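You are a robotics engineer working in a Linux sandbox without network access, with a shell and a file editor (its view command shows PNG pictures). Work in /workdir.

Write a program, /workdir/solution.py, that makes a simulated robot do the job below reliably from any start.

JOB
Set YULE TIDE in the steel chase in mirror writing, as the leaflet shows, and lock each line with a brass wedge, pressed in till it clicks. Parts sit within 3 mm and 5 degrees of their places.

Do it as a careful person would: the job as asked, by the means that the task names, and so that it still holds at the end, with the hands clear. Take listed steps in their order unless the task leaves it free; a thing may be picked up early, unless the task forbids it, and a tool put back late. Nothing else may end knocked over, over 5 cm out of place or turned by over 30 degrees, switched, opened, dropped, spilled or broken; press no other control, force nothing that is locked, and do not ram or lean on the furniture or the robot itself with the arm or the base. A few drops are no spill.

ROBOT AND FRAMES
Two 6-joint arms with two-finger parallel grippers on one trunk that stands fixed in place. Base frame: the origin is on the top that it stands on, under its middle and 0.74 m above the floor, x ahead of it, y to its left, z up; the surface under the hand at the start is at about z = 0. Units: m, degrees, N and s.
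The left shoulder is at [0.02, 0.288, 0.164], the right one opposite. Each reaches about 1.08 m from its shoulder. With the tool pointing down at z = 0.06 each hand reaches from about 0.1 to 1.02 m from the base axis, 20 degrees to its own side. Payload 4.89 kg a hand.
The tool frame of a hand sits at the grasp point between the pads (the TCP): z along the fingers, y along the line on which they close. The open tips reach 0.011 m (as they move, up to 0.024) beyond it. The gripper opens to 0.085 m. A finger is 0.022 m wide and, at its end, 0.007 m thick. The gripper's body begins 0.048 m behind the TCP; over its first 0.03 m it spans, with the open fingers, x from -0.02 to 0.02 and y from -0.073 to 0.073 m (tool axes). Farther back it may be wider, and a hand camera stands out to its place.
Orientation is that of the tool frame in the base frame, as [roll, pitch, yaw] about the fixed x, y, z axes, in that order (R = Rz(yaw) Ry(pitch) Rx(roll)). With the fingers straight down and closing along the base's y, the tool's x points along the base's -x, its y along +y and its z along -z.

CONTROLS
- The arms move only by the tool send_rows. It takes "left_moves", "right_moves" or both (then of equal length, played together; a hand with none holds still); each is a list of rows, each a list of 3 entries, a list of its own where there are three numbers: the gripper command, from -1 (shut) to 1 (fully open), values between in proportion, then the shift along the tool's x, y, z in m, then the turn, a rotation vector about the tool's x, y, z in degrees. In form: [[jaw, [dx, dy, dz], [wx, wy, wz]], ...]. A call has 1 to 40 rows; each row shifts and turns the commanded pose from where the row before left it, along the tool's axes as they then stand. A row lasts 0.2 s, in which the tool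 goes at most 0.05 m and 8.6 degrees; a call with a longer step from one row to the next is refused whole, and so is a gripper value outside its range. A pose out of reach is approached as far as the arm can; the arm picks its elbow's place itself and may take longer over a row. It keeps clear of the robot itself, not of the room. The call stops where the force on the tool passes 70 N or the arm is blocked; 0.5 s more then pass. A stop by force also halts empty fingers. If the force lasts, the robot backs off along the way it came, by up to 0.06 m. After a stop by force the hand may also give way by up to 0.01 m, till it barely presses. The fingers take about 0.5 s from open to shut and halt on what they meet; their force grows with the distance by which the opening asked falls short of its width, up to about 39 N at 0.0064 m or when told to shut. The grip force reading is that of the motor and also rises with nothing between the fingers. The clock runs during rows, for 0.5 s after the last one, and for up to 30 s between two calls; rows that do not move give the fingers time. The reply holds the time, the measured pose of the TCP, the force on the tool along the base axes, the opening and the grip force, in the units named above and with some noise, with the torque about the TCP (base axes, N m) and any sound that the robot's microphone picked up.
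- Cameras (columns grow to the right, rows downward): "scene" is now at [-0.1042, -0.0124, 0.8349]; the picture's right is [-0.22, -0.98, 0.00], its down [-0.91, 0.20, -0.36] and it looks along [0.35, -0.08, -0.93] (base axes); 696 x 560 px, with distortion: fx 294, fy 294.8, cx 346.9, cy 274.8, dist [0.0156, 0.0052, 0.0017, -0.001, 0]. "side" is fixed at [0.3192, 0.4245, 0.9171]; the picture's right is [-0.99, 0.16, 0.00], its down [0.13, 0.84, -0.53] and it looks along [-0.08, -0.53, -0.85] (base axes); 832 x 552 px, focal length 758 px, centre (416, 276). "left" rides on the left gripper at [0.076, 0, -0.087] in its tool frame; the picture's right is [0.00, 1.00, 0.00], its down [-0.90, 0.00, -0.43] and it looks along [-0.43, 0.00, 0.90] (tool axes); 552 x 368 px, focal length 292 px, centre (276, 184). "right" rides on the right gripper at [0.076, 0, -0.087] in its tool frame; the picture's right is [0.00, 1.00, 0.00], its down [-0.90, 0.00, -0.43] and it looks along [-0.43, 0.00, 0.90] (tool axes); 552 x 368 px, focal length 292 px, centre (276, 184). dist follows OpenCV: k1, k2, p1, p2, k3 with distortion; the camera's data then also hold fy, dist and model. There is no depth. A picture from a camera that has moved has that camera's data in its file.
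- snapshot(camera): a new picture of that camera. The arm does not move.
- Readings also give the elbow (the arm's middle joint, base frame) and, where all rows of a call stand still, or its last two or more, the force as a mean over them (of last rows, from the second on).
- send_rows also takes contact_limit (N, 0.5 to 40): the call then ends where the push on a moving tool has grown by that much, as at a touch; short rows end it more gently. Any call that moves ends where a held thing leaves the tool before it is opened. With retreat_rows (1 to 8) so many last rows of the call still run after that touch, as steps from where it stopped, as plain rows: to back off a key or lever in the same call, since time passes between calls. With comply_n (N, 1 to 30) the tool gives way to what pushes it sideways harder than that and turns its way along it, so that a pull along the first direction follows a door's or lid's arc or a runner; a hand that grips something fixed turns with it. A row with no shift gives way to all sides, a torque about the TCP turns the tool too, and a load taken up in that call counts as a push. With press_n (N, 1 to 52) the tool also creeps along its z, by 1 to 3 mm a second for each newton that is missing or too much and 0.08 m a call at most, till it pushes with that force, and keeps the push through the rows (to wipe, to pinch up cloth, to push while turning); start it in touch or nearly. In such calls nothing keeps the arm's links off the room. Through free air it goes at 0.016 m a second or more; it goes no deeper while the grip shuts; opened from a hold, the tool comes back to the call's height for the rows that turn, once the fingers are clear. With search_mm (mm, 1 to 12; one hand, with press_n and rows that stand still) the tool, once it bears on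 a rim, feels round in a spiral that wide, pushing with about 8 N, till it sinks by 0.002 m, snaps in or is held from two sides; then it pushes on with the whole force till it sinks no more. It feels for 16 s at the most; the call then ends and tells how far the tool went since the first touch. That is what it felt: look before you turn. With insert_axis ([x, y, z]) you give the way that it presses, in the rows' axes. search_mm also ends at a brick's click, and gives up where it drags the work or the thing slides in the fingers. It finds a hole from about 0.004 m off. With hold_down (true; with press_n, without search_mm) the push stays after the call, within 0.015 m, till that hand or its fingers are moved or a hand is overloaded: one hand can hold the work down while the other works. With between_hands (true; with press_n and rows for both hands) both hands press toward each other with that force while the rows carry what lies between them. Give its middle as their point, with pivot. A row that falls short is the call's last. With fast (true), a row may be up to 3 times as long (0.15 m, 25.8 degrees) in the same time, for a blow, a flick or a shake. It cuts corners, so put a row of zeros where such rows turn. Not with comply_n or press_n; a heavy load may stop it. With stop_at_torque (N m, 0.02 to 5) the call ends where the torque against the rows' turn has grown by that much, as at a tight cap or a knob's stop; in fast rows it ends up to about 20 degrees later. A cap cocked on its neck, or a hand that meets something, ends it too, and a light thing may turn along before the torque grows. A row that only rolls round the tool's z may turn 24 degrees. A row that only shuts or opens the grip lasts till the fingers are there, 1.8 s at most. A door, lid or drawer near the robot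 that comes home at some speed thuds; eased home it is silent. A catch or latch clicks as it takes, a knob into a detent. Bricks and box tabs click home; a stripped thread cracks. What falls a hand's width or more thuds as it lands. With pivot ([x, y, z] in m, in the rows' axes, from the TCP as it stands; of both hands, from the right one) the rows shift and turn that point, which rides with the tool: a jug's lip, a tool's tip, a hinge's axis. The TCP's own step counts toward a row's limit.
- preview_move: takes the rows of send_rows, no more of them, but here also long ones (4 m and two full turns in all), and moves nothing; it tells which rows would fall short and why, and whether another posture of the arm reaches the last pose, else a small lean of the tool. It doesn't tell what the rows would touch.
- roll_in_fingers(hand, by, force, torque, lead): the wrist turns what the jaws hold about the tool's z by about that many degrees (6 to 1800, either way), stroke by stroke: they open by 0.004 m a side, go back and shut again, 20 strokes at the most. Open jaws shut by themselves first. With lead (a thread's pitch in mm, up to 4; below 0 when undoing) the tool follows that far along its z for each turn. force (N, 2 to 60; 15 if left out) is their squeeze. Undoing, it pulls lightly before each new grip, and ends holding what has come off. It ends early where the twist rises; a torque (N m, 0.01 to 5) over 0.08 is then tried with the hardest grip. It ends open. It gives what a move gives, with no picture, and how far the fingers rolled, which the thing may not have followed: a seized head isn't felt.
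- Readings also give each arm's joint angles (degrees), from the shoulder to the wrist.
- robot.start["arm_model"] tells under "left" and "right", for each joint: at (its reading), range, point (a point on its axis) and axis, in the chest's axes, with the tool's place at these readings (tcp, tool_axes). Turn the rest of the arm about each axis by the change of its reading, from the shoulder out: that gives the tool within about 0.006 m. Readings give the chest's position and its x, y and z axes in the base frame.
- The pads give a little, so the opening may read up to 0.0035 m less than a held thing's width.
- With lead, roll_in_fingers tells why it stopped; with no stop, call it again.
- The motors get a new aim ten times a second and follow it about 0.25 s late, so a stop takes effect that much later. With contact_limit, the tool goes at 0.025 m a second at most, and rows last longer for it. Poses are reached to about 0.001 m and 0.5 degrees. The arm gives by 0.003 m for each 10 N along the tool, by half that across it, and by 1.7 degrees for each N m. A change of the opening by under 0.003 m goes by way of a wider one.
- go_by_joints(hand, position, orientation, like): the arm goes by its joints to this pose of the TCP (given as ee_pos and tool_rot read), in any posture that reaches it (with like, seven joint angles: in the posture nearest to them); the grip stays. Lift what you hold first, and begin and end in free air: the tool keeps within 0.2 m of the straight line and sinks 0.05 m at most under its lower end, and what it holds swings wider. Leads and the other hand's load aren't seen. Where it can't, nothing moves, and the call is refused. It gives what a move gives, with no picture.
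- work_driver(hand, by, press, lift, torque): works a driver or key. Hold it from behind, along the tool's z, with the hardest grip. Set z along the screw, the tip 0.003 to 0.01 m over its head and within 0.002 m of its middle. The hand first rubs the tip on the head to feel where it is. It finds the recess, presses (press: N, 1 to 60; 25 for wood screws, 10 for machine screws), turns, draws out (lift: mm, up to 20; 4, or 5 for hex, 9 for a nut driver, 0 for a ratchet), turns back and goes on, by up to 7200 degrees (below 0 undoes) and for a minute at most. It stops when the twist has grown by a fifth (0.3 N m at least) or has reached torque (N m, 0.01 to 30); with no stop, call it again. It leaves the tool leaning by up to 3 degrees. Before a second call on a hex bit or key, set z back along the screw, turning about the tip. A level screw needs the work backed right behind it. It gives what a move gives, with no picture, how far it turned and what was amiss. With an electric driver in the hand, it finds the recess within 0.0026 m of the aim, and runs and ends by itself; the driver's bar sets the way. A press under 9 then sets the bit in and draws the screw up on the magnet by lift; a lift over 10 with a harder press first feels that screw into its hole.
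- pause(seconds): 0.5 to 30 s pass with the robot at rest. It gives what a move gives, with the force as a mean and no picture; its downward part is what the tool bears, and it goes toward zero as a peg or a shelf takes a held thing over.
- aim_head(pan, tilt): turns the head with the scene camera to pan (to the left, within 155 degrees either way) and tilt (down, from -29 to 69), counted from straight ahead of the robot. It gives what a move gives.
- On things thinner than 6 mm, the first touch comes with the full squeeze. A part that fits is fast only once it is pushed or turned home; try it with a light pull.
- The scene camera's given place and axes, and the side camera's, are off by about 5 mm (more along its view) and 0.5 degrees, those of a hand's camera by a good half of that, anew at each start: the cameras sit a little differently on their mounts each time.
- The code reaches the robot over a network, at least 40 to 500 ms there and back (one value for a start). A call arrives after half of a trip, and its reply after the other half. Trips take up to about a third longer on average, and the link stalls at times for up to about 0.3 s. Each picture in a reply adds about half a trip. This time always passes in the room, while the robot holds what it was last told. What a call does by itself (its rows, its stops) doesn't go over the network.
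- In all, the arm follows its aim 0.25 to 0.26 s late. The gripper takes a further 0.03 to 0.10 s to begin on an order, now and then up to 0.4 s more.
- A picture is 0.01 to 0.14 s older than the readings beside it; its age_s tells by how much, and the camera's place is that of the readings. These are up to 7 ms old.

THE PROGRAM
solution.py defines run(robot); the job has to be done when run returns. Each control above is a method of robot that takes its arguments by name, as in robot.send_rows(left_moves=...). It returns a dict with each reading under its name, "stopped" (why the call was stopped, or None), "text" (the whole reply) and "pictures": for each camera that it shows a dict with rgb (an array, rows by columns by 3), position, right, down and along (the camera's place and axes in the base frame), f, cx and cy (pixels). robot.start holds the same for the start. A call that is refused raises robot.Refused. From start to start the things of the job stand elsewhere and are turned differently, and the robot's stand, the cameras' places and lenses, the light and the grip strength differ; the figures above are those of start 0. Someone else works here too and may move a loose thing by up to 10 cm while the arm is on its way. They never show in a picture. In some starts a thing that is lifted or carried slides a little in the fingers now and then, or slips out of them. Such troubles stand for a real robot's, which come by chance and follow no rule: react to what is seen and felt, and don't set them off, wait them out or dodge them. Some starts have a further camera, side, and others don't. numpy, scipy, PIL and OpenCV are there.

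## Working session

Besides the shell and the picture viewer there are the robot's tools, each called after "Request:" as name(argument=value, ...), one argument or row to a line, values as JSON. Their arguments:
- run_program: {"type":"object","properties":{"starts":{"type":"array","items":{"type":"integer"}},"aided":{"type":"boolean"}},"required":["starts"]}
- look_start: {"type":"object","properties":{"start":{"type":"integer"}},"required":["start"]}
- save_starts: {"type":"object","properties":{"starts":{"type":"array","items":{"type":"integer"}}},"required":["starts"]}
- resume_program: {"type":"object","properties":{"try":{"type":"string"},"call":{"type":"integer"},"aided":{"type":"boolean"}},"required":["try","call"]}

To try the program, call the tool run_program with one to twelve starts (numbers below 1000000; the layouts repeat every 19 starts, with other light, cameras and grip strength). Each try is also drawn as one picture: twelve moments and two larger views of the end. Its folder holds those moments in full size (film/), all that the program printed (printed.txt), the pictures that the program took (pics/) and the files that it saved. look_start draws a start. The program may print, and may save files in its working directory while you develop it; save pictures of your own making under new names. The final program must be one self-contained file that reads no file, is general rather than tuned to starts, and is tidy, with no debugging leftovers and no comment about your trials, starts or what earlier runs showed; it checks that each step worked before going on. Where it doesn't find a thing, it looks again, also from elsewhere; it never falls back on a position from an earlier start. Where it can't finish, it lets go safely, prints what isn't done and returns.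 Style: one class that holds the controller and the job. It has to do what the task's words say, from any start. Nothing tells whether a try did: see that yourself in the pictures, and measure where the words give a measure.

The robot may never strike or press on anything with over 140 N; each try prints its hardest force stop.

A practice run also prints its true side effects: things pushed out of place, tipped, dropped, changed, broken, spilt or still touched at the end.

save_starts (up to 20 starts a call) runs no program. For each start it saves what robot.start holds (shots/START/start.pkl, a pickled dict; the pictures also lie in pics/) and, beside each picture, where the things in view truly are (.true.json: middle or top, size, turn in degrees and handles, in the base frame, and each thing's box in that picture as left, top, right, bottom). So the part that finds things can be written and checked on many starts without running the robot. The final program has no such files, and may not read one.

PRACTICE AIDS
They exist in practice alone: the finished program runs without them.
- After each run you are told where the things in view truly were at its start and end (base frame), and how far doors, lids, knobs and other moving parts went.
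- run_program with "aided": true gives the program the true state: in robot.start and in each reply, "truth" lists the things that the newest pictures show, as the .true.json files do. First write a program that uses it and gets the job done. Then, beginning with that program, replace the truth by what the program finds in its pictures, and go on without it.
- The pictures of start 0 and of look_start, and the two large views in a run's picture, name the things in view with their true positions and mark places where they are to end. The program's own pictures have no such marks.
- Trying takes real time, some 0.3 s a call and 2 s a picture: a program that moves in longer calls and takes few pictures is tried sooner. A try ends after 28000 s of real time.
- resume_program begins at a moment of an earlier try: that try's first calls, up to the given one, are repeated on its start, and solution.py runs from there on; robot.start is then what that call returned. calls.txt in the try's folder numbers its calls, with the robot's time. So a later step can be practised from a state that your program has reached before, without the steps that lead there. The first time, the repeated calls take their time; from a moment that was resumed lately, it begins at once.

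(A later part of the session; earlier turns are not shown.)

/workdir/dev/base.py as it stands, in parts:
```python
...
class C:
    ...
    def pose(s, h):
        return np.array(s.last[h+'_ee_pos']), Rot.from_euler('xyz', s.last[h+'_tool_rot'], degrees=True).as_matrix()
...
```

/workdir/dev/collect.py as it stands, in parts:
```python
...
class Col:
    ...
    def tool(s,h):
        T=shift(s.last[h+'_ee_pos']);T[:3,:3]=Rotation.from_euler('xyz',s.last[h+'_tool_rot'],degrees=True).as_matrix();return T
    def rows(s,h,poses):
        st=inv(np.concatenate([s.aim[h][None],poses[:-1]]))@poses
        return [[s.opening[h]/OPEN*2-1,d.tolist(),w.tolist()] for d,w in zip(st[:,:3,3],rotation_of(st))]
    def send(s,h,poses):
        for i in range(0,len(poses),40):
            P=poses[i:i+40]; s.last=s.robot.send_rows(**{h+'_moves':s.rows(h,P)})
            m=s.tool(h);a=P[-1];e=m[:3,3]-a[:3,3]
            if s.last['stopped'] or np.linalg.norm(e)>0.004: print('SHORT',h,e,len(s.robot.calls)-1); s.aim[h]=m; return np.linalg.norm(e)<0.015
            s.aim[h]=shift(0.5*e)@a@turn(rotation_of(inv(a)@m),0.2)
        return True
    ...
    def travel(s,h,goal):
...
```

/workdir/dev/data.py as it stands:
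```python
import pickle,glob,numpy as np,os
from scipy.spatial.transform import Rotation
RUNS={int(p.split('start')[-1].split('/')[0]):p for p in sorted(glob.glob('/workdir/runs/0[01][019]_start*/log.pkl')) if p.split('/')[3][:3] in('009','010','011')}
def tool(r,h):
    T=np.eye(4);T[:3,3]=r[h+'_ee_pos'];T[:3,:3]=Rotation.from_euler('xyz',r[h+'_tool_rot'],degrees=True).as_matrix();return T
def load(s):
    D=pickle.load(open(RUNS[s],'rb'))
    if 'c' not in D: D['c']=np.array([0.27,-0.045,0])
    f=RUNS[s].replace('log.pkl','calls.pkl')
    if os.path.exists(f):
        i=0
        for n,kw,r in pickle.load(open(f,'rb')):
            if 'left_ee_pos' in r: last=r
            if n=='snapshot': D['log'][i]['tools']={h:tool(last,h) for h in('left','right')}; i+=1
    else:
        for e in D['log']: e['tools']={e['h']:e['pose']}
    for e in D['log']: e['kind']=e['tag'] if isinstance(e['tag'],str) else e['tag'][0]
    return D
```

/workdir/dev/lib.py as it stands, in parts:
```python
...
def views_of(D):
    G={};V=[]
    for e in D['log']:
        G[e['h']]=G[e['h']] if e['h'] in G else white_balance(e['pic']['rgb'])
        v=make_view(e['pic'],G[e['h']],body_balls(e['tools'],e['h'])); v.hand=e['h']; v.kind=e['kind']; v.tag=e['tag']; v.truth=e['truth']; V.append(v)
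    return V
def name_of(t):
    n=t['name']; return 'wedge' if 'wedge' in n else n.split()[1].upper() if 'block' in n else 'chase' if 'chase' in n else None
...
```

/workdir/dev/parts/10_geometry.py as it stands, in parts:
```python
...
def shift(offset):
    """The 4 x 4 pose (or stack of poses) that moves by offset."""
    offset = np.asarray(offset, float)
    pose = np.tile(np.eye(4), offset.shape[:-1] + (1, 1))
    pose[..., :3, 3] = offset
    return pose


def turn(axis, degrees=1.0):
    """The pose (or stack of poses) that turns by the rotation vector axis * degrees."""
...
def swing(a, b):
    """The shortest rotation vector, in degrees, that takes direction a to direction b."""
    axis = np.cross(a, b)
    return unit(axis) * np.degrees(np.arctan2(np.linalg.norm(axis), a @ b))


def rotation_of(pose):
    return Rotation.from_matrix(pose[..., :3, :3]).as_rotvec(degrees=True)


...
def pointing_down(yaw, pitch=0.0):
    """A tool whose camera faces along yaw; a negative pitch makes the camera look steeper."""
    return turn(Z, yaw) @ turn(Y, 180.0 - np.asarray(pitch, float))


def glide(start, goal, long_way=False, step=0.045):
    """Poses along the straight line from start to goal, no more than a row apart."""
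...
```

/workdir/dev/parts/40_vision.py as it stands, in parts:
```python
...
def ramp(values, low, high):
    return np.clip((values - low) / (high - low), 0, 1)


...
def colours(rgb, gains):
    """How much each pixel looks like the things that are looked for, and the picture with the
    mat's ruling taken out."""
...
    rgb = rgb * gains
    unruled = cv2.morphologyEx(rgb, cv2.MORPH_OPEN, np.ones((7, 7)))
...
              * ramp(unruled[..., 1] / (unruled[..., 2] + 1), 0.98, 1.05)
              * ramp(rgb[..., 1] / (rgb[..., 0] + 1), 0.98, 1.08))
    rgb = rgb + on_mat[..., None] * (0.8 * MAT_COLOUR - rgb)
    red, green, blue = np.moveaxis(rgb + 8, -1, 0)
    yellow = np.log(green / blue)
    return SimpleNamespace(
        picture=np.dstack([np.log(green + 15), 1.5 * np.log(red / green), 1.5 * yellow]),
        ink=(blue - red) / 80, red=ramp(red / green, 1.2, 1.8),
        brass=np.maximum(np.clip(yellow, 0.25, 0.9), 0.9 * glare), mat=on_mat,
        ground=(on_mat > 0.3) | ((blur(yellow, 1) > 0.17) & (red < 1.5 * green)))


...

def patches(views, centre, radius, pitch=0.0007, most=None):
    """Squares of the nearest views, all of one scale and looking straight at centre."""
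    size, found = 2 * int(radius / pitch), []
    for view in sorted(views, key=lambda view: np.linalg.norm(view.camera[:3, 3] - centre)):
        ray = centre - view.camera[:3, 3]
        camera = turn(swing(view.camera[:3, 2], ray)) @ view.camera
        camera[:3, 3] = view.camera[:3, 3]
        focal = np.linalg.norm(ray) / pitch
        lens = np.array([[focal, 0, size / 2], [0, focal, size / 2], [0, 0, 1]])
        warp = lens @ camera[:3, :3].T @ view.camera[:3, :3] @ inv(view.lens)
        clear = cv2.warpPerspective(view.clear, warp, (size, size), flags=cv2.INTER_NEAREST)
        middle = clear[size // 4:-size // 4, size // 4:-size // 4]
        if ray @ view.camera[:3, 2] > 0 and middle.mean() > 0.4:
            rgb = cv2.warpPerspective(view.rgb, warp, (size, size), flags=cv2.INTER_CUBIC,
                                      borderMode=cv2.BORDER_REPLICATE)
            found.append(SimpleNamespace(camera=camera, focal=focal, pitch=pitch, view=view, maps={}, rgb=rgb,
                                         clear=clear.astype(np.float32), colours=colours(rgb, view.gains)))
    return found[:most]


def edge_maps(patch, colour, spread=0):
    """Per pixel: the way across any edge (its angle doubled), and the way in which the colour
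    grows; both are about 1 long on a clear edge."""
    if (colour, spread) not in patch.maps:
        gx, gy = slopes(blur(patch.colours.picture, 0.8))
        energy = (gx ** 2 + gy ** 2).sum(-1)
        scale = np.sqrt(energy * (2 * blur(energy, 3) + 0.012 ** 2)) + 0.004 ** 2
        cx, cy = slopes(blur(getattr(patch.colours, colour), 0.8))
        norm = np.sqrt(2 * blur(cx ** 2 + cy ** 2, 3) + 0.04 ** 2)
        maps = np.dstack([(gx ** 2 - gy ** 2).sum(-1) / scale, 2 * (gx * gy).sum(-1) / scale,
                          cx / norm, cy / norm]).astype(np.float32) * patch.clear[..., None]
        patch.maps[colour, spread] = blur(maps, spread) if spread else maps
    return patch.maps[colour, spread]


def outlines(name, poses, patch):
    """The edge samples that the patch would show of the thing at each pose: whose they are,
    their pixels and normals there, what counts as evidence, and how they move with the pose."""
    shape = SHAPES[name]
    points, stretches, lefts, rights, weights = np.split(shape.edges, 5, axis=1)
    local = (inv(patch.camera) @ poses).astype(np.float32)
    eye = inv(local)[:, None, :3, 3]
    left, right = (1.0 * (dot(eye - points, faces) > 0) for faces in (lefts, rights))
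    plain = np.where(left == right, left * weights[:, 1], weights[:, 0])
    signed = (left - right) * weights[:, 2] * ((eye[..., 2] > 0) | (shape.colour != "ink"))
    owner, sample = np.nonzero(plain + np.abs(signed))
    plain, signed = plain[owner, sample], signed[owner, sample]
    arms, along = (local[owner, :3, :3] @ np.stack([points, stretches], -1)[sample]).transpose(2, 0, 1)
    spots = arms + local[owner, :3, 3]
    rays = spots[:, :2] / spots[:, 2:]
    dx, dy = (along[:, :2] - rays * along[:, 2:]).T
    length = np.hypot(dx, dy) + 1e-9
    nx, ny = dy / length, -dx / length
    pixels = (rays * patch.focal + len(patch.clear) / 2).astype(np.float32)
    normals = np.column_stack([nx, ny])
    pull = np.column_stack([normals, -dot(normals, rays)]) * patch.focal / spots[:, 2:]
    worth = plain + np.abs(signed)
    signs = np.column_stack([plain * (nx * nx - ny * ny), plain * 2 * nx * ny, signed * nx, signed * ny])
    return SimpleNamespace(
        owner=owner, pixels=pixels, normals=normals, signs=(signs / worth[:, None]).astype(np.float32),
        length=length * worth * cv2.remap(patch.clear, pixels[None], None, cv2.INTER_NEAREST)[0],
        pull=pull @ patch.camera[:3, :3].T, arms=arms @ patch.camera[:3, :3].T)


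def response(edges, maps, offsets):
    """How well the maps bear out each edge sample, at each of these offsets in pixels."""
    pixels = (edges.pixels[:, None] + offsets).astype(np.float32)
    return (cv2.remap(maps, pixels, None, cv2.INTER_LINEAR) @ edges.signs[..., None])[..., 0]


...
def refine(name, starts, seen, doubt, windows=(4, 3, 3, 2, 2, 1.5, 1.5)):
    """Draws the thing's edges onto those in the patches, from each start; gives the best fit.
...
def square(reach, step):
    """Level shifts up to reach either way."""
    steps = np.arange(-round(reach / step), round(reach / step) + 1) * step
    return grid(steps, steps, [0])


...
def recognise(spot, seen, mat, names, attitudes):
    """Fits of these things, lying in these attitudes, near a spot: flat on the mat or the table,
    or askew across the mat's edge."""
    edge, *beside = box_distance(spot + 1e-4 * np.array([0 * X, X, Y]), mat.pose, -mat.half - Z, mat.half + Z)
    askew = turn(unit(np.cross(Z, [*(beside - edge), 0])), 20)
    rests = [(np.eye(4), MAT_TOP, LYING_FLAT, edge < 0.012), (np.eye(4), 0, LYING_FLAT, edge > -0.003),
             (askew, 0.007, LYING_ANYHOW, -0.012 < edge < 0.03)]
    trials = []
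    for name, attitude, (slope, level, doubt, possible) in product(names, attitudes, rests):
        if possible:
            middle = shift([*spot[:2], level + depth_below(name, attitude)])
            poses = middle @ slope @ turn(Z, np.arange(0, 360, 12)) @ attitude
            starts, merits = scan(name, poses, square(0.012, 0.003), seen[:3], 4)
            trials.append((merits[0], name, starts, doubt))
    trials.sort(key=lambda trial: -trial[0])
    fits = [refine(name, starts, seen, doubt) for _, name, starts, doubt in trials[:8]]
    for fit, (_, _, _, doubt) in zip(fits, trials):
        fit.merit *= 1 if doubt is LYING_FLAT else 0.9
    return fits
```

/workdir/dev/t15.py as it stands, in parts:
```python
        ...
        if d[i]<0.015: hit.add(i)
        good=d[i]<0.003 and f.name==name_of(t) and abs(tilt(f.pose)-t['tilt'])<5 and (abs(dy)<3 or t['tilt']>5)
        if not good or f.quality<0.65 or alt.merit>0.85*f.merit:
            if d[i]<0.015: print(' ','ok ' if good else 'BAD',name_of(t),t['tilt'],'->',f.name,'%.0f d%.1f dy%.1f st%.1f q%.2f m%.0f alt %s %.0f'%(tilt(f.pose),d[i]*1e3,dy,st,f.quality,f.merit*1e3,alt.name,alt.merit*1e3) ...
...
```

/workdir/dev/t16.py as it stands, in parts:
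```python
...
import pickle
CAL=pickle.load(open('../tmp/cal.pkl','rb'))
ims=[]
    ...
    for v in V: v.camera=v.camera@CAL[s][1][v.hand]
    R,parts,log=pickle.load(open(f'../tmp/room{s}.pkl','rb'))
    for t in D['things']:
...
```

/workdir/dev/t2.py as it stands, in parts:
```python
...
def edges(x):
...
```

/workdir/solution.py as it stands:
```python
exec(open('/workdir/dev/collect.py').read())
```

View /workdir/tmp/a.png

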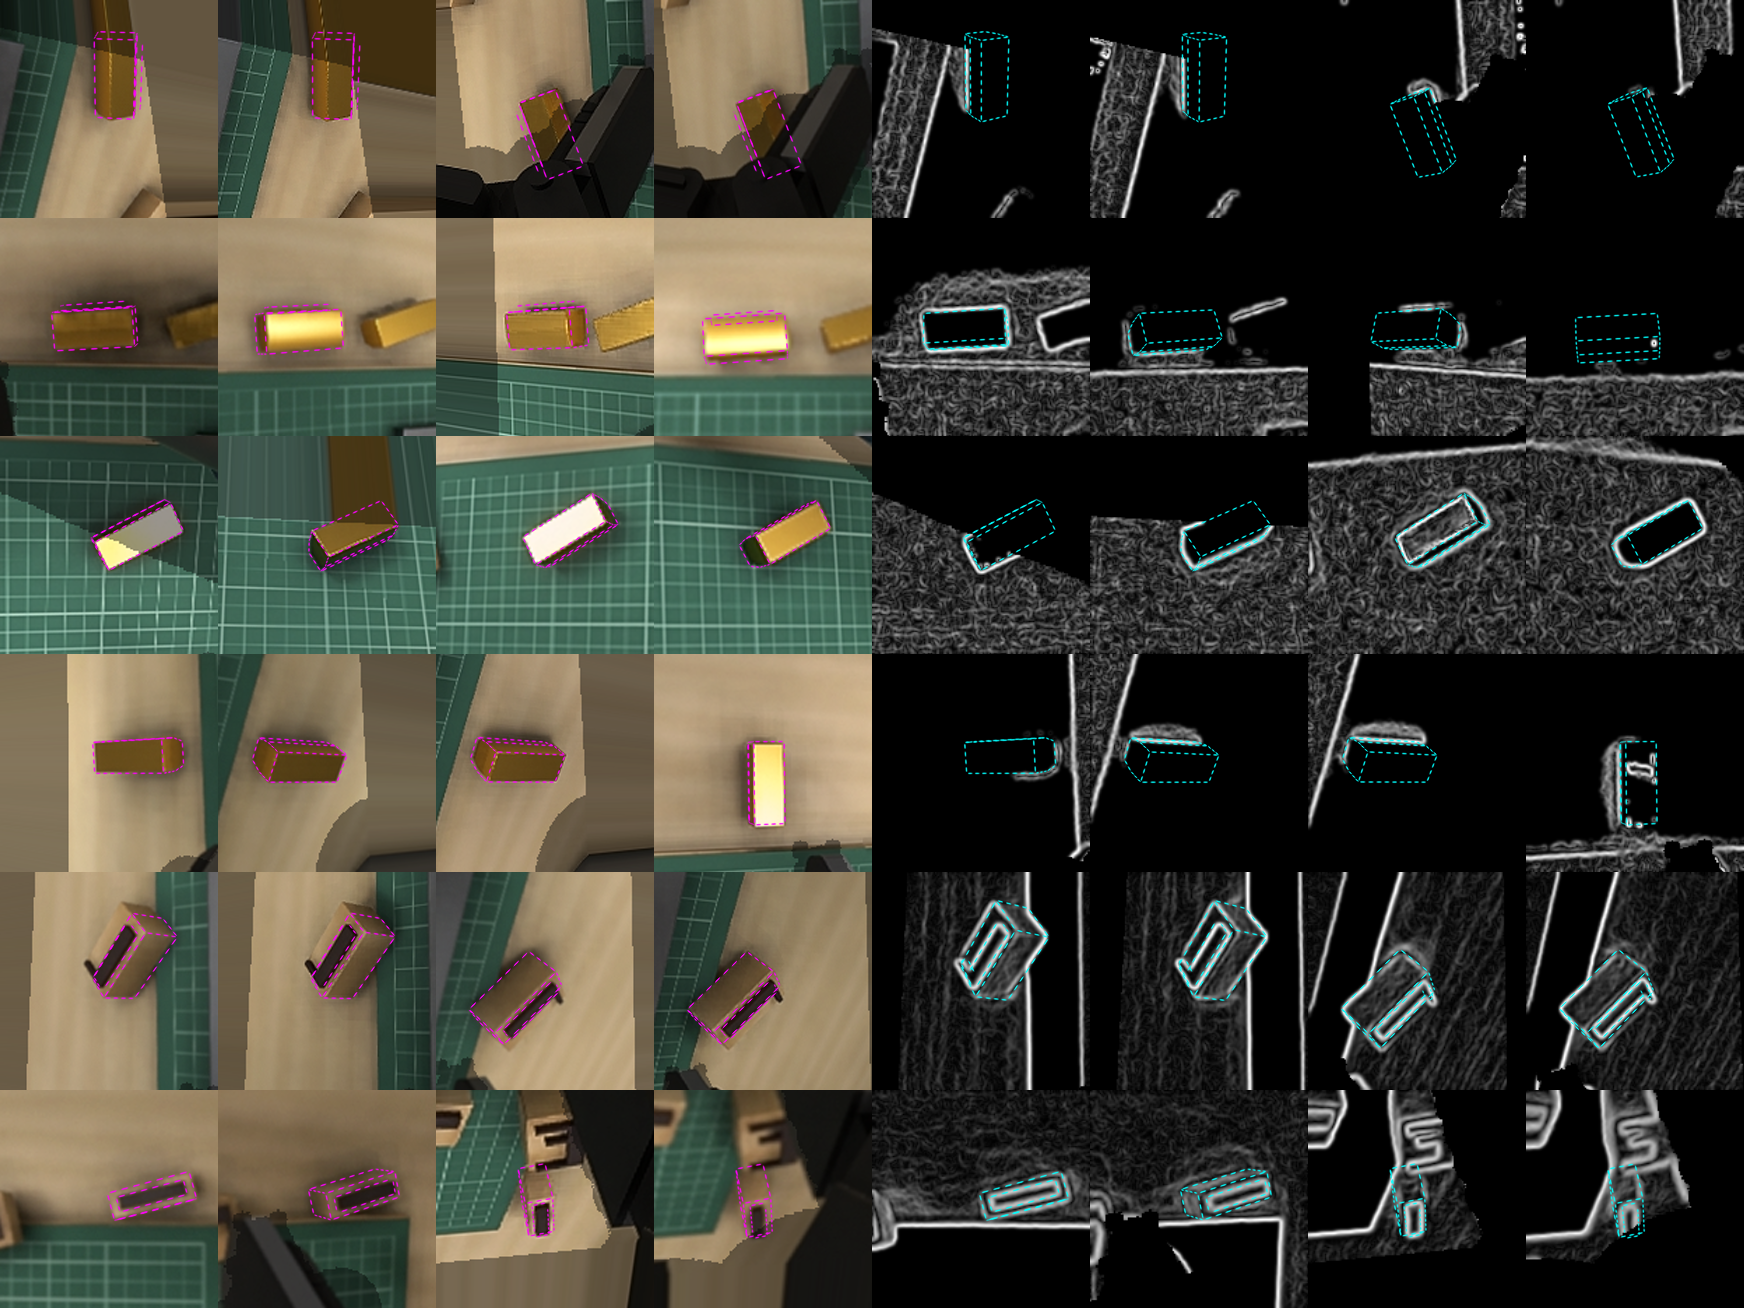

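```bash
cd /workdir/dev && python - <<'E'
s=open('parts/40_vision.py').read()
s=s.replace("""    glare = ramp(rgb[..., :2].min(-1), 244, 252) * ramp(rgb[..., 1] - rgb[..., 2], 0, 25)
""","""    rgb = rgb.astype(np.float32)
    glare = ramp(np.minimum(rgb[..., 0], rgb[..., 1]), 244, 252)
""")
s=s.replace("""    return (cv2.remap(maps, pixels, None, cv2.INTER_LINEAR) @ edges.signs[..., None])[..., 0]""","""    return np.einsum("msk,mk->ms", cv2.remap(maps, pixels, None, cv2.INTER_LINEAR), edges.signs)""")
s=s.replace("""    pixels = (edges.pixels[:, None] + offsets).astype(np.float32)
    return np.einsum("msk,mk->ms", cv2.remap(maps, pixels, None, cv2.INTER_LINEAR), edges.signs)""","""    u, v = (edges.pixels[:, i, None] + offsets[..., i].astype(np.float32) for i in (0, 1))
    values = cv2.remap(maps, u, v, cv2.INTER_LINEAR)
    return sum(values[..., i] * edges.signs[:, i, None] for i in range(4))""")
s=s.replace("""    eye = inv(local)[:, None, :3, 3]
    left, right = (1.0 * (dot(eye - points, faces) > 0) for faces in (lefts, rights))""","""    eye = inv(local)[:, :3, 3]
    left, right = (np.float32(eye @ faces.T > dot(points, faces)) for faces in (lefts, rights))""").replace("((eye[..., 2] > 0) |","((eye[:, 2:] > 0) |")
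s=s.replace("""    arms, along = (local[owner, :3, :3] @ np.stack([points, stretches], -1)[sample]).transpose(2, 0, 1)
""","""    arms, along = ((v @ local[:, :3, :3].swapaxes(1, 2))[owner, sample] for v in (points, stretches))
""")
a=s.index('def patches'); b=s.index('def edge_maps')
s=s[:a]+'''def patches(views, centre, radius, pitch=0.0007, most=None):
    """Squares of the best views, all of one scale and looking straight at centre."""
    size, found = 2 * int(radius / pitch), []
    for view in views:
        ray = centre - view.camera[:3, 3]
        camera = turn(swing(view.camera[:3, 2], ray)) @ view.camera
        camera[:3, 3] = view.camera[:3, 3]
        focal = np.linalg.norm(ray) / pitch
        lens = np.array([[focal, 0, size / 2], [0, focal, size / 2], [0, 0, 1]])
        warp = lens @ camera[:3, :3].T @ view.camera[:3, :3] @ inv(view.lens)
        clear = cv2.warpPerspective(view.clear, warp, (size, size), flags=cv2.INTER_NEAREST)
        share = clear[size // 4:-size // 4, size // 4:-size // 4].mean()
        if ray @ view.camera[:3, 2] > 0 and share > 0.3:
            found.append(SimpleNamespace(
                view=view, camera=camera, focal=focal, pitch=pitch, warp=warp, maps={},
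                clear=clear.astype(np.float32), worth=(share * camera[2, 2]) ** 2 / focal))
    found = sorted(found, key=lambda patch: -patch.worth)[:most]
    for patch in found:
        patch.rgb = rgb = cv2.warpPerspective(patch.view.rgb, patch.warp, (size, size), flags=cv2.INTER_CUBIC,
                                  borderMode=cv2.BORDER_REPLICATE)
        patch.colours = colours(rgb, patch.view.gains)
    return found


'''+s[b:]
s=s.replace("square(0.012, 0.003), seen[:3], 4)","square(0.018, 0.0036), seen[:2], 4)")
open('parts/40_vision.py','w').write(s)
E
cat > all.sh <<'E'
#!/bin/bash
# usage: all.sh script.py starts...
f=$1; shift; A=(); B=(); i=0
for s in "$@"; do if ((i++%2)); then B+=($s); else A+=($s); fi; done
export OMP_NUM_THREADS=1 OPENBLAS_NUM_THREADS=1 OPENCV_FOR_THREADS_NUM=1
python $f "${A[@]}" > ../tmp/o1.txt 2>&1 & python $f "${B[@]}" > ../tmp/o2.txt 2>&1; wait; cat ../tmp/o1.txt ../tmp/o2.txt
E
chmod +x all.sh; sed -i 's/if not good or f.quality<0.65 or alt.merit>0.85\*f.merit/if not good or f.quality<0.58 or alt.merit>0.9*f.merit/; s/d\[i\]<0.003 and/d[i]<0.004 and/' t15.py; ./all.sh t15.py $(seq 0 18) 20 25 27
```

```text
== 0 26 s 21 [-0.  3.] [0.2955 0.1485 0.009 ]
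  ok  I 22 -> I 21 d1.3 dy0.5 st2.1 q0.56 m220 alt L 145
  BAD wedge 0 -> L 0 d8.8 dy-3.1 st0.7 q0.30 m11 alt wedge -3
== 2 17 s 16 [-0.5  1. ] [0.2955 0.15   0.009 ]
  false D [0.258 0.306 0.02 ] st2.6 q0.79 m616
  ok  E 0 -> E 0 d1.1 dy-0.4 st2.4 q0.78 m662 alt F 599
  ok  E 0 -> E 0 d1.1 dy0.3 st2.0 q0.80 m629 alt F 567
  ok  wedge 0 -> wedge 0 d0.9 dy-0.3 st1.1 q0.49 m157 alt I 18
  MISSED D 0 [0.24, 0.387, 0.012]
== 4 19 s 16 [ 0.5 -0.5] [0.15  0.297 0.009]
  false I [0.137 0.288 0.007] st0.9 q0.44 m91
== 6 23 s 18 [ 2.5 -1. ] [0.2955 0.15   0.009 ]
  ok  E 0 -> E 0 d1.7 dy0.5 st2.3 q0.78 m539 alt F 490
  ok  wedge 0 -> wedge 0 d1.5 dy0.1 st1.7 q0.57 m214 alt I 28
  false E [ 0.239 -0.224  0.009] st0.7 q0.48 m125
== 8 29 s 19 [-0.5  0.5] [0.294 0.15  0.009]
  ok  wedge 0 -> wedge 0 d0.8 dy0.3 st1.3 q0.56 m214 alt I 19
== 10 27 s 20 [-0.5 -0.5] [0.294 0.15  0.009]
  ok  E 0 -> E 0 d1.3 dy0.6 st2.5 q0.78 m662 alt F 614
  ok  wedge 0 -> wedge 0 d0.8 dy-0.2 st1.1 q0.57 m219 alt I 69
  false I [ 0.204 -0.071  0.016] st0.8 q0.43 m77
  BAD wedge 0 -> L 90 d5.5 dy2.1 st0.8 q0.32 m33 alt E -21
  BAD T 0 -> L 14 d6.5 dy177.5 st0.8 q0.49 m191 alt I 160
== 12 26 s 19 [1.5 1. ] [0.2955 0.15   0.009 ]
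  ok  E 0 -> E 0 d1.7 dy-0.8 st3.0 q0.53 m260 alt F 198
  BAD I 0 -> F 8 d7.8 dy-179.8 st1.1 q0.44 m154 alt P 88
  false I [ 0.189 -0.277  0.005] st0.9 q0.40 m74
== 14 23 s 17 [1. 1.] [0.2955 0.1515 0.009 ]
== 16 23 s 20 [-0.  1.] [0.2955 0.1485 0.009 ]
  BAD wedge 0 -> wedge 0 d10.3 dy0.1 st2.5 q0.42 m97 alt L 4
  BAD T 0 -> U 0 d11.9 dy2.0 st0.8 q0.26 m-46 alt E -50
== 18 24 s 19 [-0.   0.5] [0.294  0.1485 0.009 ]
  ok  wedge 0 -> wedge 0 d0.8 dy1.9 st0.9 q0.50 m132 alt I 11
  BAD wedge 0 -> I 89 d12.9 dy79.0 st0.8 q0.45 m120 alt wedge 120
  false I [ 0.156 -0.373  0.005] st0.7 q0.41 m68
== 25 21 s 17 [ 2.5 -1. ] [0.2955 0.15   0.009 ]
  false I [0.204 0.074 0.015] st1.0 q0.42 m81
== 1 25 s 22 [2.5 1.5] [0.297 0.15  0.009]
  BAD E 0 -> F 0 d1.1 dy0.5 st3.2 q0.71 m492 alt E 486
  ok  wedge 0 -> wedge 0 d2.2 dy-0.8 st1.2 q0.58 m214 alt I 68
== 3 24 s 19 [-0.5 -0.5] [0.294 0.15  0.009]
  BAD wedge 0 -> wedge 5 d1.6 dy-0.6 st1.5 q0.64 m254 alt I 114
== 5 33 s 21 [ 2.5 -1. ] [0.2955 0.15   0.009 ]
  BAD E 0 -> F 0 d0.7 dy0.1 st2.6 q0.69 m469 alt E 460
  BAD E 0 -> I 82 d6.4 dy35.5 st1.0 q0.33 m33 alt D 2
  false L [ 0.238 -0.225  0.01 ] st0.8 q0.42 m84
== 7 27 s 18 [ 1.  -0.5] [0.294  0.1485 0.009 ]
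  false L [ 0.226 -0.018  0.005] st1.0 q0.50 m177
== 9 31 s 20 [-0.  -1.5] [0.297  0.1485 0.009 ]
  BAD wedge 90 -> wedge 60 d4.7 dy4.0 st1.8 q0.59 m233 alt I 171
  ok  I 0 -> I 0 d0.7 dy1.4 st1.7 q0.56 m250 alt L 172
  BAD wedge 24 -> L 0 d9.6 dy-175.7 st1.0 q0.30 m6 alt E -16
  false I [0.188 0.239 0.005] st0.8 q0.45 m96
== 11 30 s 20 [-0.  0.] [0.2955 0.1485 0.009 ]
  ok  wedge 0 -> wedge 0 d1.3 dy1.0 st1.1 q0.55 m191 alt L -50
  BAD I 0 -> F 0 d5.7 dy-179.1 st0.8 q0.41 m120 alt P 69
== 13 25 s 20 [ 1. -1.] [0.1485 0.2955 0.009 ]
  BAD T 29 -> T 28 d8.6 dy-179.6 st2.6 q0.40 m115 alt wedge -13
  ok  wedge 0 -> wedge 0 d1.1 dy0.7 st1.4 q0.56 m221 alt I 69
  false I [ 0.239 -0.379  0.012] st0.7 q0.44 m86
== 15 24 s 19 [-0.5  1. ] [0.2955 0.15   0.009 ]
  ok  wedge 0 -> wedge 0 d1.2 dy-0.9 st1.6 q0.53 m187 alt I 25
  BAD L 0 -> D 114 d9.3 dy-175.0 st0.9 q0.31 m13 alt L 5
  MISSED E 0 [0.352, -0.253, 0.021]
== 17 21 s 18 [ 1.5 -0. ] [0.2955 0.15   0.009 ]
  ok  E 0 -> E 0 d0.9 dy-0.5 st2.5 q0.76 m581 alt F 523
  ok  wedge 0 -> wedge 0 d0.7 dy0.9 st1.1 q0.51 m155 alt I 33
== 20 28 s 22 [2.5 0. ] [0.2955 0.15   0.009 ]
  BAD E 0 -> F 0 d0.9 dy0.4 st3.2 q0.76 m556 alt E 543
  ok  wedge 0 -> wedge 0 d1.6 dy-0.7 st1.2 q0.57 m208 alt I 76
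  false I [0.204 0.132 0.015] st1.0 q0.41 m72
  false E [0.201 0.117 0.017] st0.9 q0.43 m90
  false I [ 0.36  -0.198  0.007] st0.8 q0.42 m113
  false L [ 0.239 -0.174  0.009] st0.7 q0.45 m100
== 27 26 s 20 [ 1. -1.] [0.2955 0.1485 0.009 ]
  BAD wedge 90 -> wedge 27 d11.5 dy14.3 st0.9 q0.35 m41 alt I 35
  false I [ 0.205 -0.115  0.016] st0.8 q0.45 m95
```

```bash
cd /workdir/dev && cat > t17.py <<'E'
from lib import *
import pickle
CAL=pickle.load(open('../tmp/cal.pkl','rb'))
def tilt(p): return np.degrees(np.arccos(np.clip(p[2,2],-1,1)))
for s in map(int,sys.argv[1:]):
    D=load(s); V=[v for v in views_of(D) if v.kind=='close']
    for v in V: v.camera=v.camera@CAL[s][1][v.hand]
    R=pickle.load(open(f'../tmp/room{s}.pkl','rb'))[0]
    for tag in dict.fromkeys(v.tag for v in V):
        W=[v for v in V if v.tag==tag]; c=np.array(tag[2])
        t=min([t for t in W[-1].truth if 'size' in t],key=lambda t:np.linalg.norm(t['centre']-c)); n=name_of(t)
        if n!=WEDGE and t['tilt']<5: continue
        spot=np.r_[c[:2]+[0.003,-0.002],0.02]; seen=patches(W,spot,0.05)
        if n==WEDGE: fits=recognise(spot,seen,R.mat,[WEDGE],UPRIGHT+[FALLEN[0],FALLEN[2]])
        else: fits=recognise(spot,seen,R.mat,LETTERS,UPRIGHT)+recognise(spot,seen,R.mat,LETTERS,FALLEN[:2])
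        fits.sort(key=lambda f:-f.merit); f=fits[0]
        flip=refine(f.name,(f.pose@turn(X,180))[None],seen,LYING_FLAT)
        alt=next((g for g in fits if g.name!=f.name or g.pose[:3,2]@f.pose[:3,2]<0.8),f)
        d=np.linalg.norm(f.pose[:3,3]-t['centre'])*1e3; dy=(np.degrees(np.arctan2(f.pose[1,0],f.pose[0,0]))-t['yaw']+90)%180-90
        good=d<2.2 and f.name==n and abs(tilt(f.pose)-t['tilt'])<3 and (abs(dy)<2 or t['tilt']>5)
        if not good or t['tilt']>5 or alt.merit>0.85*f.merit: print(s,'ok ' if good else 'BAD',n,t['tilt'],len(seen),'-> %s %.0f d%.1f q%.2f m%.0f alt %s %.0f %.0f flip %.0f'%(f.name,tilt(f.pose),d,f.quality,f.merit*1e3,alt.name,tilt(alt.pose),alt.merit*1e3,flip.merit*1e3))
E
./all.sh t17.py $(seq 0 18) 20 25 27
```

```text
0 ok  Y 14 3 -> Y 12 d1.2 q0.83 m450 alt T 12 197 flip 142
0 ok  I 22 4 -> I 20 d0.9 q0.70 m342 alt L 20 260 flip 43
0 ok  L 16 4 -> L 16 d1.3 q0.87 m549 alt F 17 309 flip 70
2 ok  I 90 4 -> I 90 d0.1 q0.77 m371 alt U 90 51 flip 315
4 ok  D 19 4 -> D 19 d0.9 q0.83 m704 alt P 19 255 flip 105
4 ok  I 21 4 -> I 21 d1.1 q0.72 m361 alt L 21 178 flip 41
4 BAD wedge 0 4 -> wedge 2 d2.5 q0.88 m403 alt wedge 180 276 flip 227
4 ok  wedge 90 4 -> wedge 90 d2.0 q0.65 m287 alt wedge 155 194 flip 239
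8 ok  D 16 4 -> D 17 d1.0 q0.84 m699 alt E 17 357 flip 138
8 ok  T 20 4 -> T 21 d0.4 q0.88 m587 alt Y 20 270 flip 163
8 ok  wedge 90 2 -> wedge 90 d1.9 q0.80 m206 alt wedge 20 164 flip 168
10 ok  Y 16 4 -> Y 15 d0.8 q0.81 m566 alt T 16 262 flip 137
16 ok  D 13 3 -> D 13 d0.3 q0.81 m531 alt U 17 217 flip 110
16 ok  wedge 90 4 -> wedge 90 d1.0 q0.83 m427 alt wedge 95 390 flip 379
18 ok  L 90 4 -> L 90 d0.4 q0.78 m368 alt L 90 346 flip 289
18 BAD T 22 3 -> T 21 d2.3 q0.81 m408 alt L 29 168 flip 140
1 ok  wedge 16 4 -> wedge 14 d1.8 q0.84 m370 alt wedge 168 238 flip 198
3 ok  Y 28 3 -> Y 28 d1.4 q0.78 m401 alt V 32 231 flip 132
3 ok  I 19 4 -> I 19 d1.0 q0.73 m358 alt L 19 221 flip 28
3 ok  wedge 25 4 -> wedge 26 d0.8 q0.80 m334 alt wedge 154 257 flip 247
5 ok  L 90 4 -> L 90 d0.4 q0.83 m427 alt E 90 271 flip 319
7 BAD E 90 3 -> F 90 d1.2 q0.87 m301 alt E 90 272 flip 259
7 ok  T 19 4 -> T 20 d1.2 q0.77 m505 alt L 12 246 flip 130
7 ok  L 17 4 -> L 17 d1.4 q0.83 m512 alt E 17 308 flip 93
9 ok  L 16 4 -> L 17 d1.9 q0.72 m431 alt F 16 290 flip 73
9 ok  wedge 24 3 -> wedge 24 d1.5 q0.77 m237 alt wedge 159 139 flip 97
9 ok  wedge 90 3 -> wedge 90 d1.0 q0.45 m100 alt wedge 24 83 flip 72
11 ok  U 12 3 -> U 11 d2.0 q0.86 m534 alt L 15 241 flip 150
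13 ok  wedge 90 4 -> wedge 90 d0.8 q0.87 m467 alt wedge 19 341 flip 407
13 ok  T 29 4 -> T 29 d1.4 q0.86 m580 alt Y 30 328 flip 143
15 ok  D 21 4 -> D 22 d2.0 q0.86 m738 alt U 23 294 flip 177
20 ok  wedge 16 4 -> wedge 15 d1.6 q0.84 m371 alt wedge 168 246 flip 203
27 ok  D 16 4 -> D 17 d1.1 q0.82 m670 alt E 17 324 flip 152
27 ok  T 20 4 -> T 21 d1.3 q0.86 m569 alt L 23 237 flip 144
27 BAD wedge 90 2 -> wedge 93 d2.1 q0.85 m213 alt wedge 18 176 flip 209
```

```bash
cd /workdir && cat > dev/e1.py <<'E'
exec(open('/workdir/dev/collect.py').read().split('def run(')[0])
def run(robot):
    s=Col(robot)
    def rel(h,goal,still=0):
        s.aim[h]=s.tool(h); rows=s.rows(h,glide(s.aim[h],goal)); rows+=[[1,[0,0,0],[0,0,0]]]*still
        s.last=robot.send_rows(**{h+'_moves':rows})
    def err(h,goal):
        m=s.tool(h); return '%s %s'%(((m[:3,3]-goal[:3,3])*1e3).round(1),rotation_of(m@inv(goal)).round(2))
    for h in SIDE:
        a=s.aim[h]; s.send(h,glide(a,shift(Z*max(0,0.31-a[2,3]))@a))
    for h in SIDE: s.travel(h,s.park[h])
    h='right'
    for p,yaw in (([0.3,-0.05,0.15],90),([0.25,0.0,0.12],-80),([0.35,-0.15,0.2],0)):
        g=shift(p)@pointing_down(yaw); rel(h,g); print('moved',err(h,g),list(s.last.get('pictures',{})))
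        for i in range(3): s.last=robot.pause(seconds=0.5); print('  pause',err(h,g))
        for i in range(3): rel(h,g,2); print('  fix',err(h,g))
        g=shift([0,0,-0.04])@g; rel(h,g,2); print('  down',err(h,g))
        s.last=robot.pause(seconds=2); print('  pause',err(h,g))
E
echo "exec(open('/workdir/dev/e1.py').read())" > solution.py
```

```text
(no output)
```

Request:
run_program(
  starts=[20,14],
  aided=true,
)

```text
start 20: the program crashed; ended at 6 s after 6 calls; force stops 0; side effects: none; picture: runs/012_start20/film.png
truly, at the start (base frame, m): letter y block middle [0.443, 0.052, 0.021], turned 94.0 degrees; letter u block middle [0.127, -0.086, 0.012], turned -178.0 degrees; letter l block middle [0.225, 0.346, 0.021], turned 142.0 degrees; letter e block middle [0.29, -0.022, 0.021], turned 1.0 degrees; letter t block middle [0.152, 0.007, 0.012], turned 41.0 degrees; letter i block middle [0.328, 0.215, 0.021], turned -91.0 degrees; letter d block middle [0.184, 0.192, 0.012], turned 112.0 degrees; letter e block middle [0.464, 0.145, 0.021], turned -115.0 degrees; brass wedge middle [0.282, -0.131, 0.019], turned 91.0 degrees; brass wedge middle [0.2, 0.078, 0.015], turned -120.0 degrees; type leaflet middle [0.625, 0.105, 0.133], turned -90.0 degrees; letter v block middle [0.45, -0.125, 0.021], turned -85.0 degrees; red t-shirt middle [0.45, 0.529, 0.039]; letter f block middle [0.37, -0.045, 0.021], turned -87.0 degrees; white shirt tray middle [0.455, 0.525, 0.025], turned -90.0 degrees; type project board middle [0.365, 0.105, 0.005], turned -90.0 degrees
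truly, at the end (base frame, m): letter y block middle [0.443, 0.052, 0.021], turned 94.0 degrees; letter u block middle [0.127, -0.086, 0.012], turned -178.0 degrees; letter l block middle [0.225, 0.346, 0.021], turned 142.0 degrees; letter e block middle [0.29, -0.022, 0.021], turned 1.0 degrees; letter t block middle [0.152, 0.007, 0.012], turned 41.0 degrees; letter i block middle [0.328, 0.215, 0.021], turned -91.0 degrees; letter d block middle [0.184, 0.192, 0.012], turned 112.0 degrees; letter e block middle [0.464, 0.145, 0.021], turned -115.0 degrees; brass wedge middle [0.282, -0.131, 0.019], turned 91.0 degrees; brass wedge middle [0.2, 0.078, 0.015], turned -120.0 degrees; blue t-shirt middle [0.459, -0.31, 0.038]; grey shirt tray middle [0.455, -0.315, 0.025], turned -90.0 degrees; letter p block middle [0.28, 0.255, 0.021], turned -96.0 degrees; red t-shirt middle [0.45, 0.529, 0.039]; letter v block middle [0.45, -0.125, 0.021], turned -85.0 degrees; white shirt tray middle [0.455, 0.525, 0.025], turned -90.0 degrees
Traceback (most recent call last):
  File "<string>", line 11, in run
  File "<string>", line 58, in travel
  File "<string>", line 17, in send
TypeError: object of type 'function' has no len()

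start 14: the program ran to its end; ended at 50 s after 33 calls; force stops 0; side effects: none; picture: runs/012_start14/film.png
truly, at the start (base frame, m): letter y block middle [0.349, 0.172, 0.021], turned 20.0 degrees; letter u block middle [0.152, -0.204, 0.012], turned -132.0 degrees; letter l block middle [0.41, 0.145, 0.021], turned -126.0 degrees; letter e block middle [0.467, -0.088, 0.021], turned 108.0 degrees; letter t block middle [0.479, 0.094, 0.021], turned 110.0 degrees; letter i block middle [0.343, 0.291, 0.021], turned 171.0 degrees; letter d block middle [0.274, 0.267, 0.021], turned 179.0 degrees; letter e block middle [0.22, 0.148, 0.021], turned 99.0 degrees; brass wedge middle [0.247, -0.233, 0.019], turned -53.0 degrees; brass wedge middle [0.223, -0.14, 0.019], turned -19.0 degrees; type leaflet middle [0.625, 0.005, 0.133], turned -90.0 degrees; red t-shirt middle [0.45, 0.429, 0.039]; letter v block middle [0.45, -0.225, 0.021], turned -85.0 degrees; white shirt tray middle [0.455, 0.425, 0.025], turned -90.0 degrees; letter f block middle [0.37, -0.145, 0.021], turned -87.0 degrees; type project board middle [0.365, 0.005, 0.005], turned -90.0 degrees
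truly, at the end (base frame, m): letter y block middle [0.349, 0.172, 0.021], turned 20.0 degrees; letter u block middle [0.152, -0.204, 0.012], turned -132.0 degrees; letter l block middle [0.41, 0.145, 0.021], turned -126.0 degrees; letter e block middle [0.467, -0.088, 0.021], turned 108.0 degrees; letter t block middle [0.479, 0.094, 0.021], turned 110.0 degrees; letter i block middle [0.343, 0.291, 0.021], turned 171.0 degrees; letter d block middle [0.274, 0.267, 0.021], turned 179.0 degrees; letter e block middle [0.22, 0.148, 0.021], turned 99.0 degrees; brass wedge middle [0.247, -0.233, 0.019], turned -53.0 degrees; brass wedge middle [0.223, -0.14, 0.019], turned -19.0 degrees; letter f block middle [0.37, -0.145, 0.021], turned -87.0 degrees; letter v block middle [0.45, -0.225, 0.021], turned -85.0 degrees; steel type chase middle [0.32, 0.005, 0.016], turned -90.0 degrees; type project board middle [0.365, 0.005, 0.005], turned -90.0 degrees; red t-shirt middle [0.45, 0.429, 0.039]; blue t-shirt middle [0.459, -0.41, 0.038]
moved [ 0.6  1.6 -2.8] [-0.5 -0.1  0. ] []
  pause [ 1.1  1.5 -2.4] [-0.3 -0.1 -0.2]
  pause [ 1.1  1.5 -2.5] [-0.3 -0.1 -0.2]
  pause [ 1.1  1.5 -2.5] [-0.3 -0.1 -0.2]
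  fix [-0.2 -0.1  0.6] [-0.2  0.4  0.3]
  fix [-0.3  0.5 -0.5] [ 0.2 -0.2 -0.2]
  fix [-0.5 -0.2 -0.7] [ 0.2 -0.2 -0.2]
  down [-0.4 -0.4  1.7] [-0.2  0.4  0.3]
  pause [-0.4 -0.4  1.7] [-0.2  0.4  0.3]
moved [ 0.4  0.2 -2.2] [-0.21  0.06 -0.2 ] []
  pause [ 0.5  0.1 -2.1] [-0.21  0.06 -0.1 ]
  pause [ 0.5  0.1 -2.2] [-0.21  0.06 -0.1 ]
  pause [ 0.5  0.2 -2.1] [-0.21  0.06 -0.1 ]
  fix [ 0.1 -0.4  0.2] [ 0.31 -0.05 -0.1 ]
  fix [-0.9 -0.1  0.3] [-0.12  0.08  0.4 ]
  fix [ 0.3 -0.2  0.1] [-0.12  0.08 -0.1 ]
  down [-1.3 -0.8 -2.5] [ 0.25 -0.26 -0.1 ]
  pause [-1.3 -0.8 -2.4] [ 0.25 -0.26 -0.1 ]
moved [1.4 4.2 2.6] [0.  0.  0.1] []
  pause [1.4 4.5 2.6] [-0.1  0.  -0.1]
  pause [1.4 4.5 2.6] [-0.1  0.  -0.1]
  pause [1.4 4.5 2.6] [-0.1  0.  -0.1]
  fix [ 0.  -1.1  0.3] [-0.1  0.  -0.1]
  fix [0.1 0.1 0.1] [-0.1  0.  -0.1]
  fix [0.1 0.  0.1] [-0.1 -0.   0.4]
  down [-0.3  1.2  0.5] [ 0.4 -0.1 -0.1]
  pause [-0.4  1.1  0.5] [ 0.3 -0.1 -0.1]
```

```bash
cd /workdir && grep -h -i -m3 -o ".\{60\}heard.\{60\}" runs/008_start14/printed.txt runs/007_start14/printed.txt | head -5; grep -n -i "heard\|snap\b\|pop" runs/008_start14/printed.txt | head -12 | cut -c1-260; python - <<'E'
import pickle,cv2,numpy as np
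C=pickle.load(open('/workdir/runs/011_start14/calls.pkl','rb'))
r=[c for c in C if c[0]=='send_rows'][3][2]; print([k for k in r]); print(r['text'][:900])
print(cv2.remap(np.zeros((50,50,16),np.float32),np.ones((3,4),np.float32),np.ones((3,4),np.float32),cv2.INTER_LINEAR).shape)
E
sed -n 1,200p dev/parts/40_vision.py | sed -n 1,62p
```

```text
9:touch [0.3559, 0.0674, 0.0559] [-179.7, -0.4, 89.9] [0.3, 0.3, 0.3] [0.01, -0.03, 0.03] 0.0 21.5 ['heard: snap'] : the force on the tool change
21:grip 0 [0.3548, 0.0632, 0.048] [-179.8, 0.1, 90.4] [-2.8, 0.3, -0.3] [-0.02, 0.05, -0.01] 0.0415 39.0 ['heard: pop'] 
34:touch [0.3542, 0.0685, 0.0554] [-179.9, 0.1, 89.9] [0.2, 0.2, -0.7] [0.02, -0.02, -0.01] 0.0 60.2 ['heard: snap'] : the force on the tool change
42:search [0.286, 0.0559, 0.0458] [179.9, 0.2, 90.7] [-0.1, 0.7, 0.4] [-0.04, 0.0, -0.01] 0.0417 80.2 ['heard: snap']  it sank and bears again, or i
54:pull [0.2864, 0.0573, 0.051] [179.9, -0.3, 90.3] [-2.5, 0.8, -0.3] [0.03, 0.04, -0.04] 0.0416 98.0 ['heard: pop'] 
['stopped', 'text', 'clock', 'left_ee_pos', 'left_tool_rot', 'left_wrist_force', 'left_ft_torque', 'left_gripper_width', 'left_grasp_force', 'left_joint angles', 'left_elbow', 'right_ee_pos', 'right_tool_rot', 'right_wrist_force', 'right_ft_torque', 'right_gripper_width', 'right_grasp_force', 'right_joint angles', 'right_elbow', "right joints allow a turn about the tool's z of", 'chest position', 'chest axes', 'truth']
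clock: 5.6
left_ee_pos: [0.4202, 0.3297, 0.3077]
left_tool_rot: [180.0, 0.0, 180.0]
left_wrist_force: [0.2, 0.5, 0.4]
left_ft_torque: [0.0, 0.0, 0.01]
left_gripper_width: 0.0851
left_grasp_force: 0.0
left_joint angles: [-7.1, -20.0, 0.0, 112.0, 92.0, 90.0, -7.1]
left_elbow: [-0.0807, 0.3945, 0.5627]
right_ee_pos: [0.4189, -0.3321, 0.3125]
right_tool_rot: [179.7, 0.2, -180.0]
right_wrist_force: [-0.9, 0.1, 0.1]
right_ft_torque: [0.06, -0.01, -0.02]
right_gripper_width: 0.0853
right_grasp_force: 0.0
right_joint angles: [-7.7, -20.5, 0.0, 111.7, 91.4, 89.7, -7.7]
right_elbow: [-0.0868, -0.3918, 0.5609]
right joints allow a turn about the tool's z of: [180.0, -160.0]
chest position: [-0.0, -0.0001, 0.1639]
chest axes: [[1.0, -0.0001, 0.0], [0.0001, 1.0, 0.0], [0.0, 0.0, 1.0]]
(3, 4, 16)


# ---------------------------------------------------------------- pictures

MAT_COLOUR = np.array([65, 100, 83], np.float32)


def blur(image, sigma):
    return cv2.GaussianBlur(image, (0, 0), sigma)


def ramp(values, low, high):
    return np.clip((values - low) / (high - low), 0, 1)


def white_balance(rgb):
    """Gains that give the green mat its usual colour, or None if too little of it shows."""
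    pixels, gains = blur(rgb, 2)[::3, ::3].reshape(-1, 3), np.ones(3, np.float32)
    for _ in range(3):
        red, green, blue = (pixels * gains).T
        mat = pixels[(green > 1.15 * red) & (green > 1.03 * blue) & (green > 40)]
        if len(mat) < 1500:
            return None
        gains = MAT_COLOUR / np.median(mat, 0).astype(np.float32)
    return gains


def project(view, points):
    """Pixels and depths of points."""
    local = place(inv(view.camera), points) @ view.lens.T
    return local[:, :2] / np.maximum(local[:, 2:], 1e-3), local[:, 2]


def make_view(picture, gains, balls):
    """A picture with its camera, and with what the balls hide marked as blind."""
    view = SimpleNamespace(
        rgb=picture["rgb"], gains=gains, clear=np.ones(picture["rgb"].shape[:2], np.uint8),
        camera=frame(picture["right"], picture["down"], picture["along"], picture["position"]),
        lens=np.array([[picture["f"], 0, picture["cx"] - 0.5],
                       [0, picture["f"], picture["cy"] - 0.5], [0, 0, 1]]))
    pixels, depths = project(view, balls[:, :3])
    for pixel, depth, ball in zip(pixels, depths, balls):
        if depth > 1.2 * ball[3] + 0.01 and np.abs(pixel).max() < 2000:
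            slant = np.linalg.norm(ball[:3] - view.camera[:3, 3]) / depth
            size = picture["f"] * ball[3] / depth * min(slant, 1.3)
            cv2.circle(view.clear, tuple(int(p) for p in pixel), int(size) + 5, 0, -1)
    return view


def colours(rgb, gains):
    """How much each pixel looks like the things that are looked for, and the picture with the
    mat's ruling taken out."""
    rgb = rgb.astype(np.float32)
    glare = ramp(np.minimum(rgb[..., 0], rgb[..., 1]), 244, 252)
    rgb = rgb * gains
    unruled = cv2.morphologyEx(rgb, cv2.MORPH_OPEN, np.ones((7, 7)))
    on_mat = (ramp(unruled[..., 1] / (unruled[..., 0] + 1), 1.06, 1.2)
              * ramp(unruled[..., 1] / (unruled[..., 2] + 1), 0.98, 1.05)
              * ramp(rgb[..., 1] / (rgb[..., 0] + 1), 0.98, 1.08))
    rgb = rgb + on_mat[..., None] * (0.8 * MAT_COLOUR - rgb)
    red, green, blue = np.moveaxis(rgb + 8, -1, 0)
    yellow = np.log(green / blue)
```

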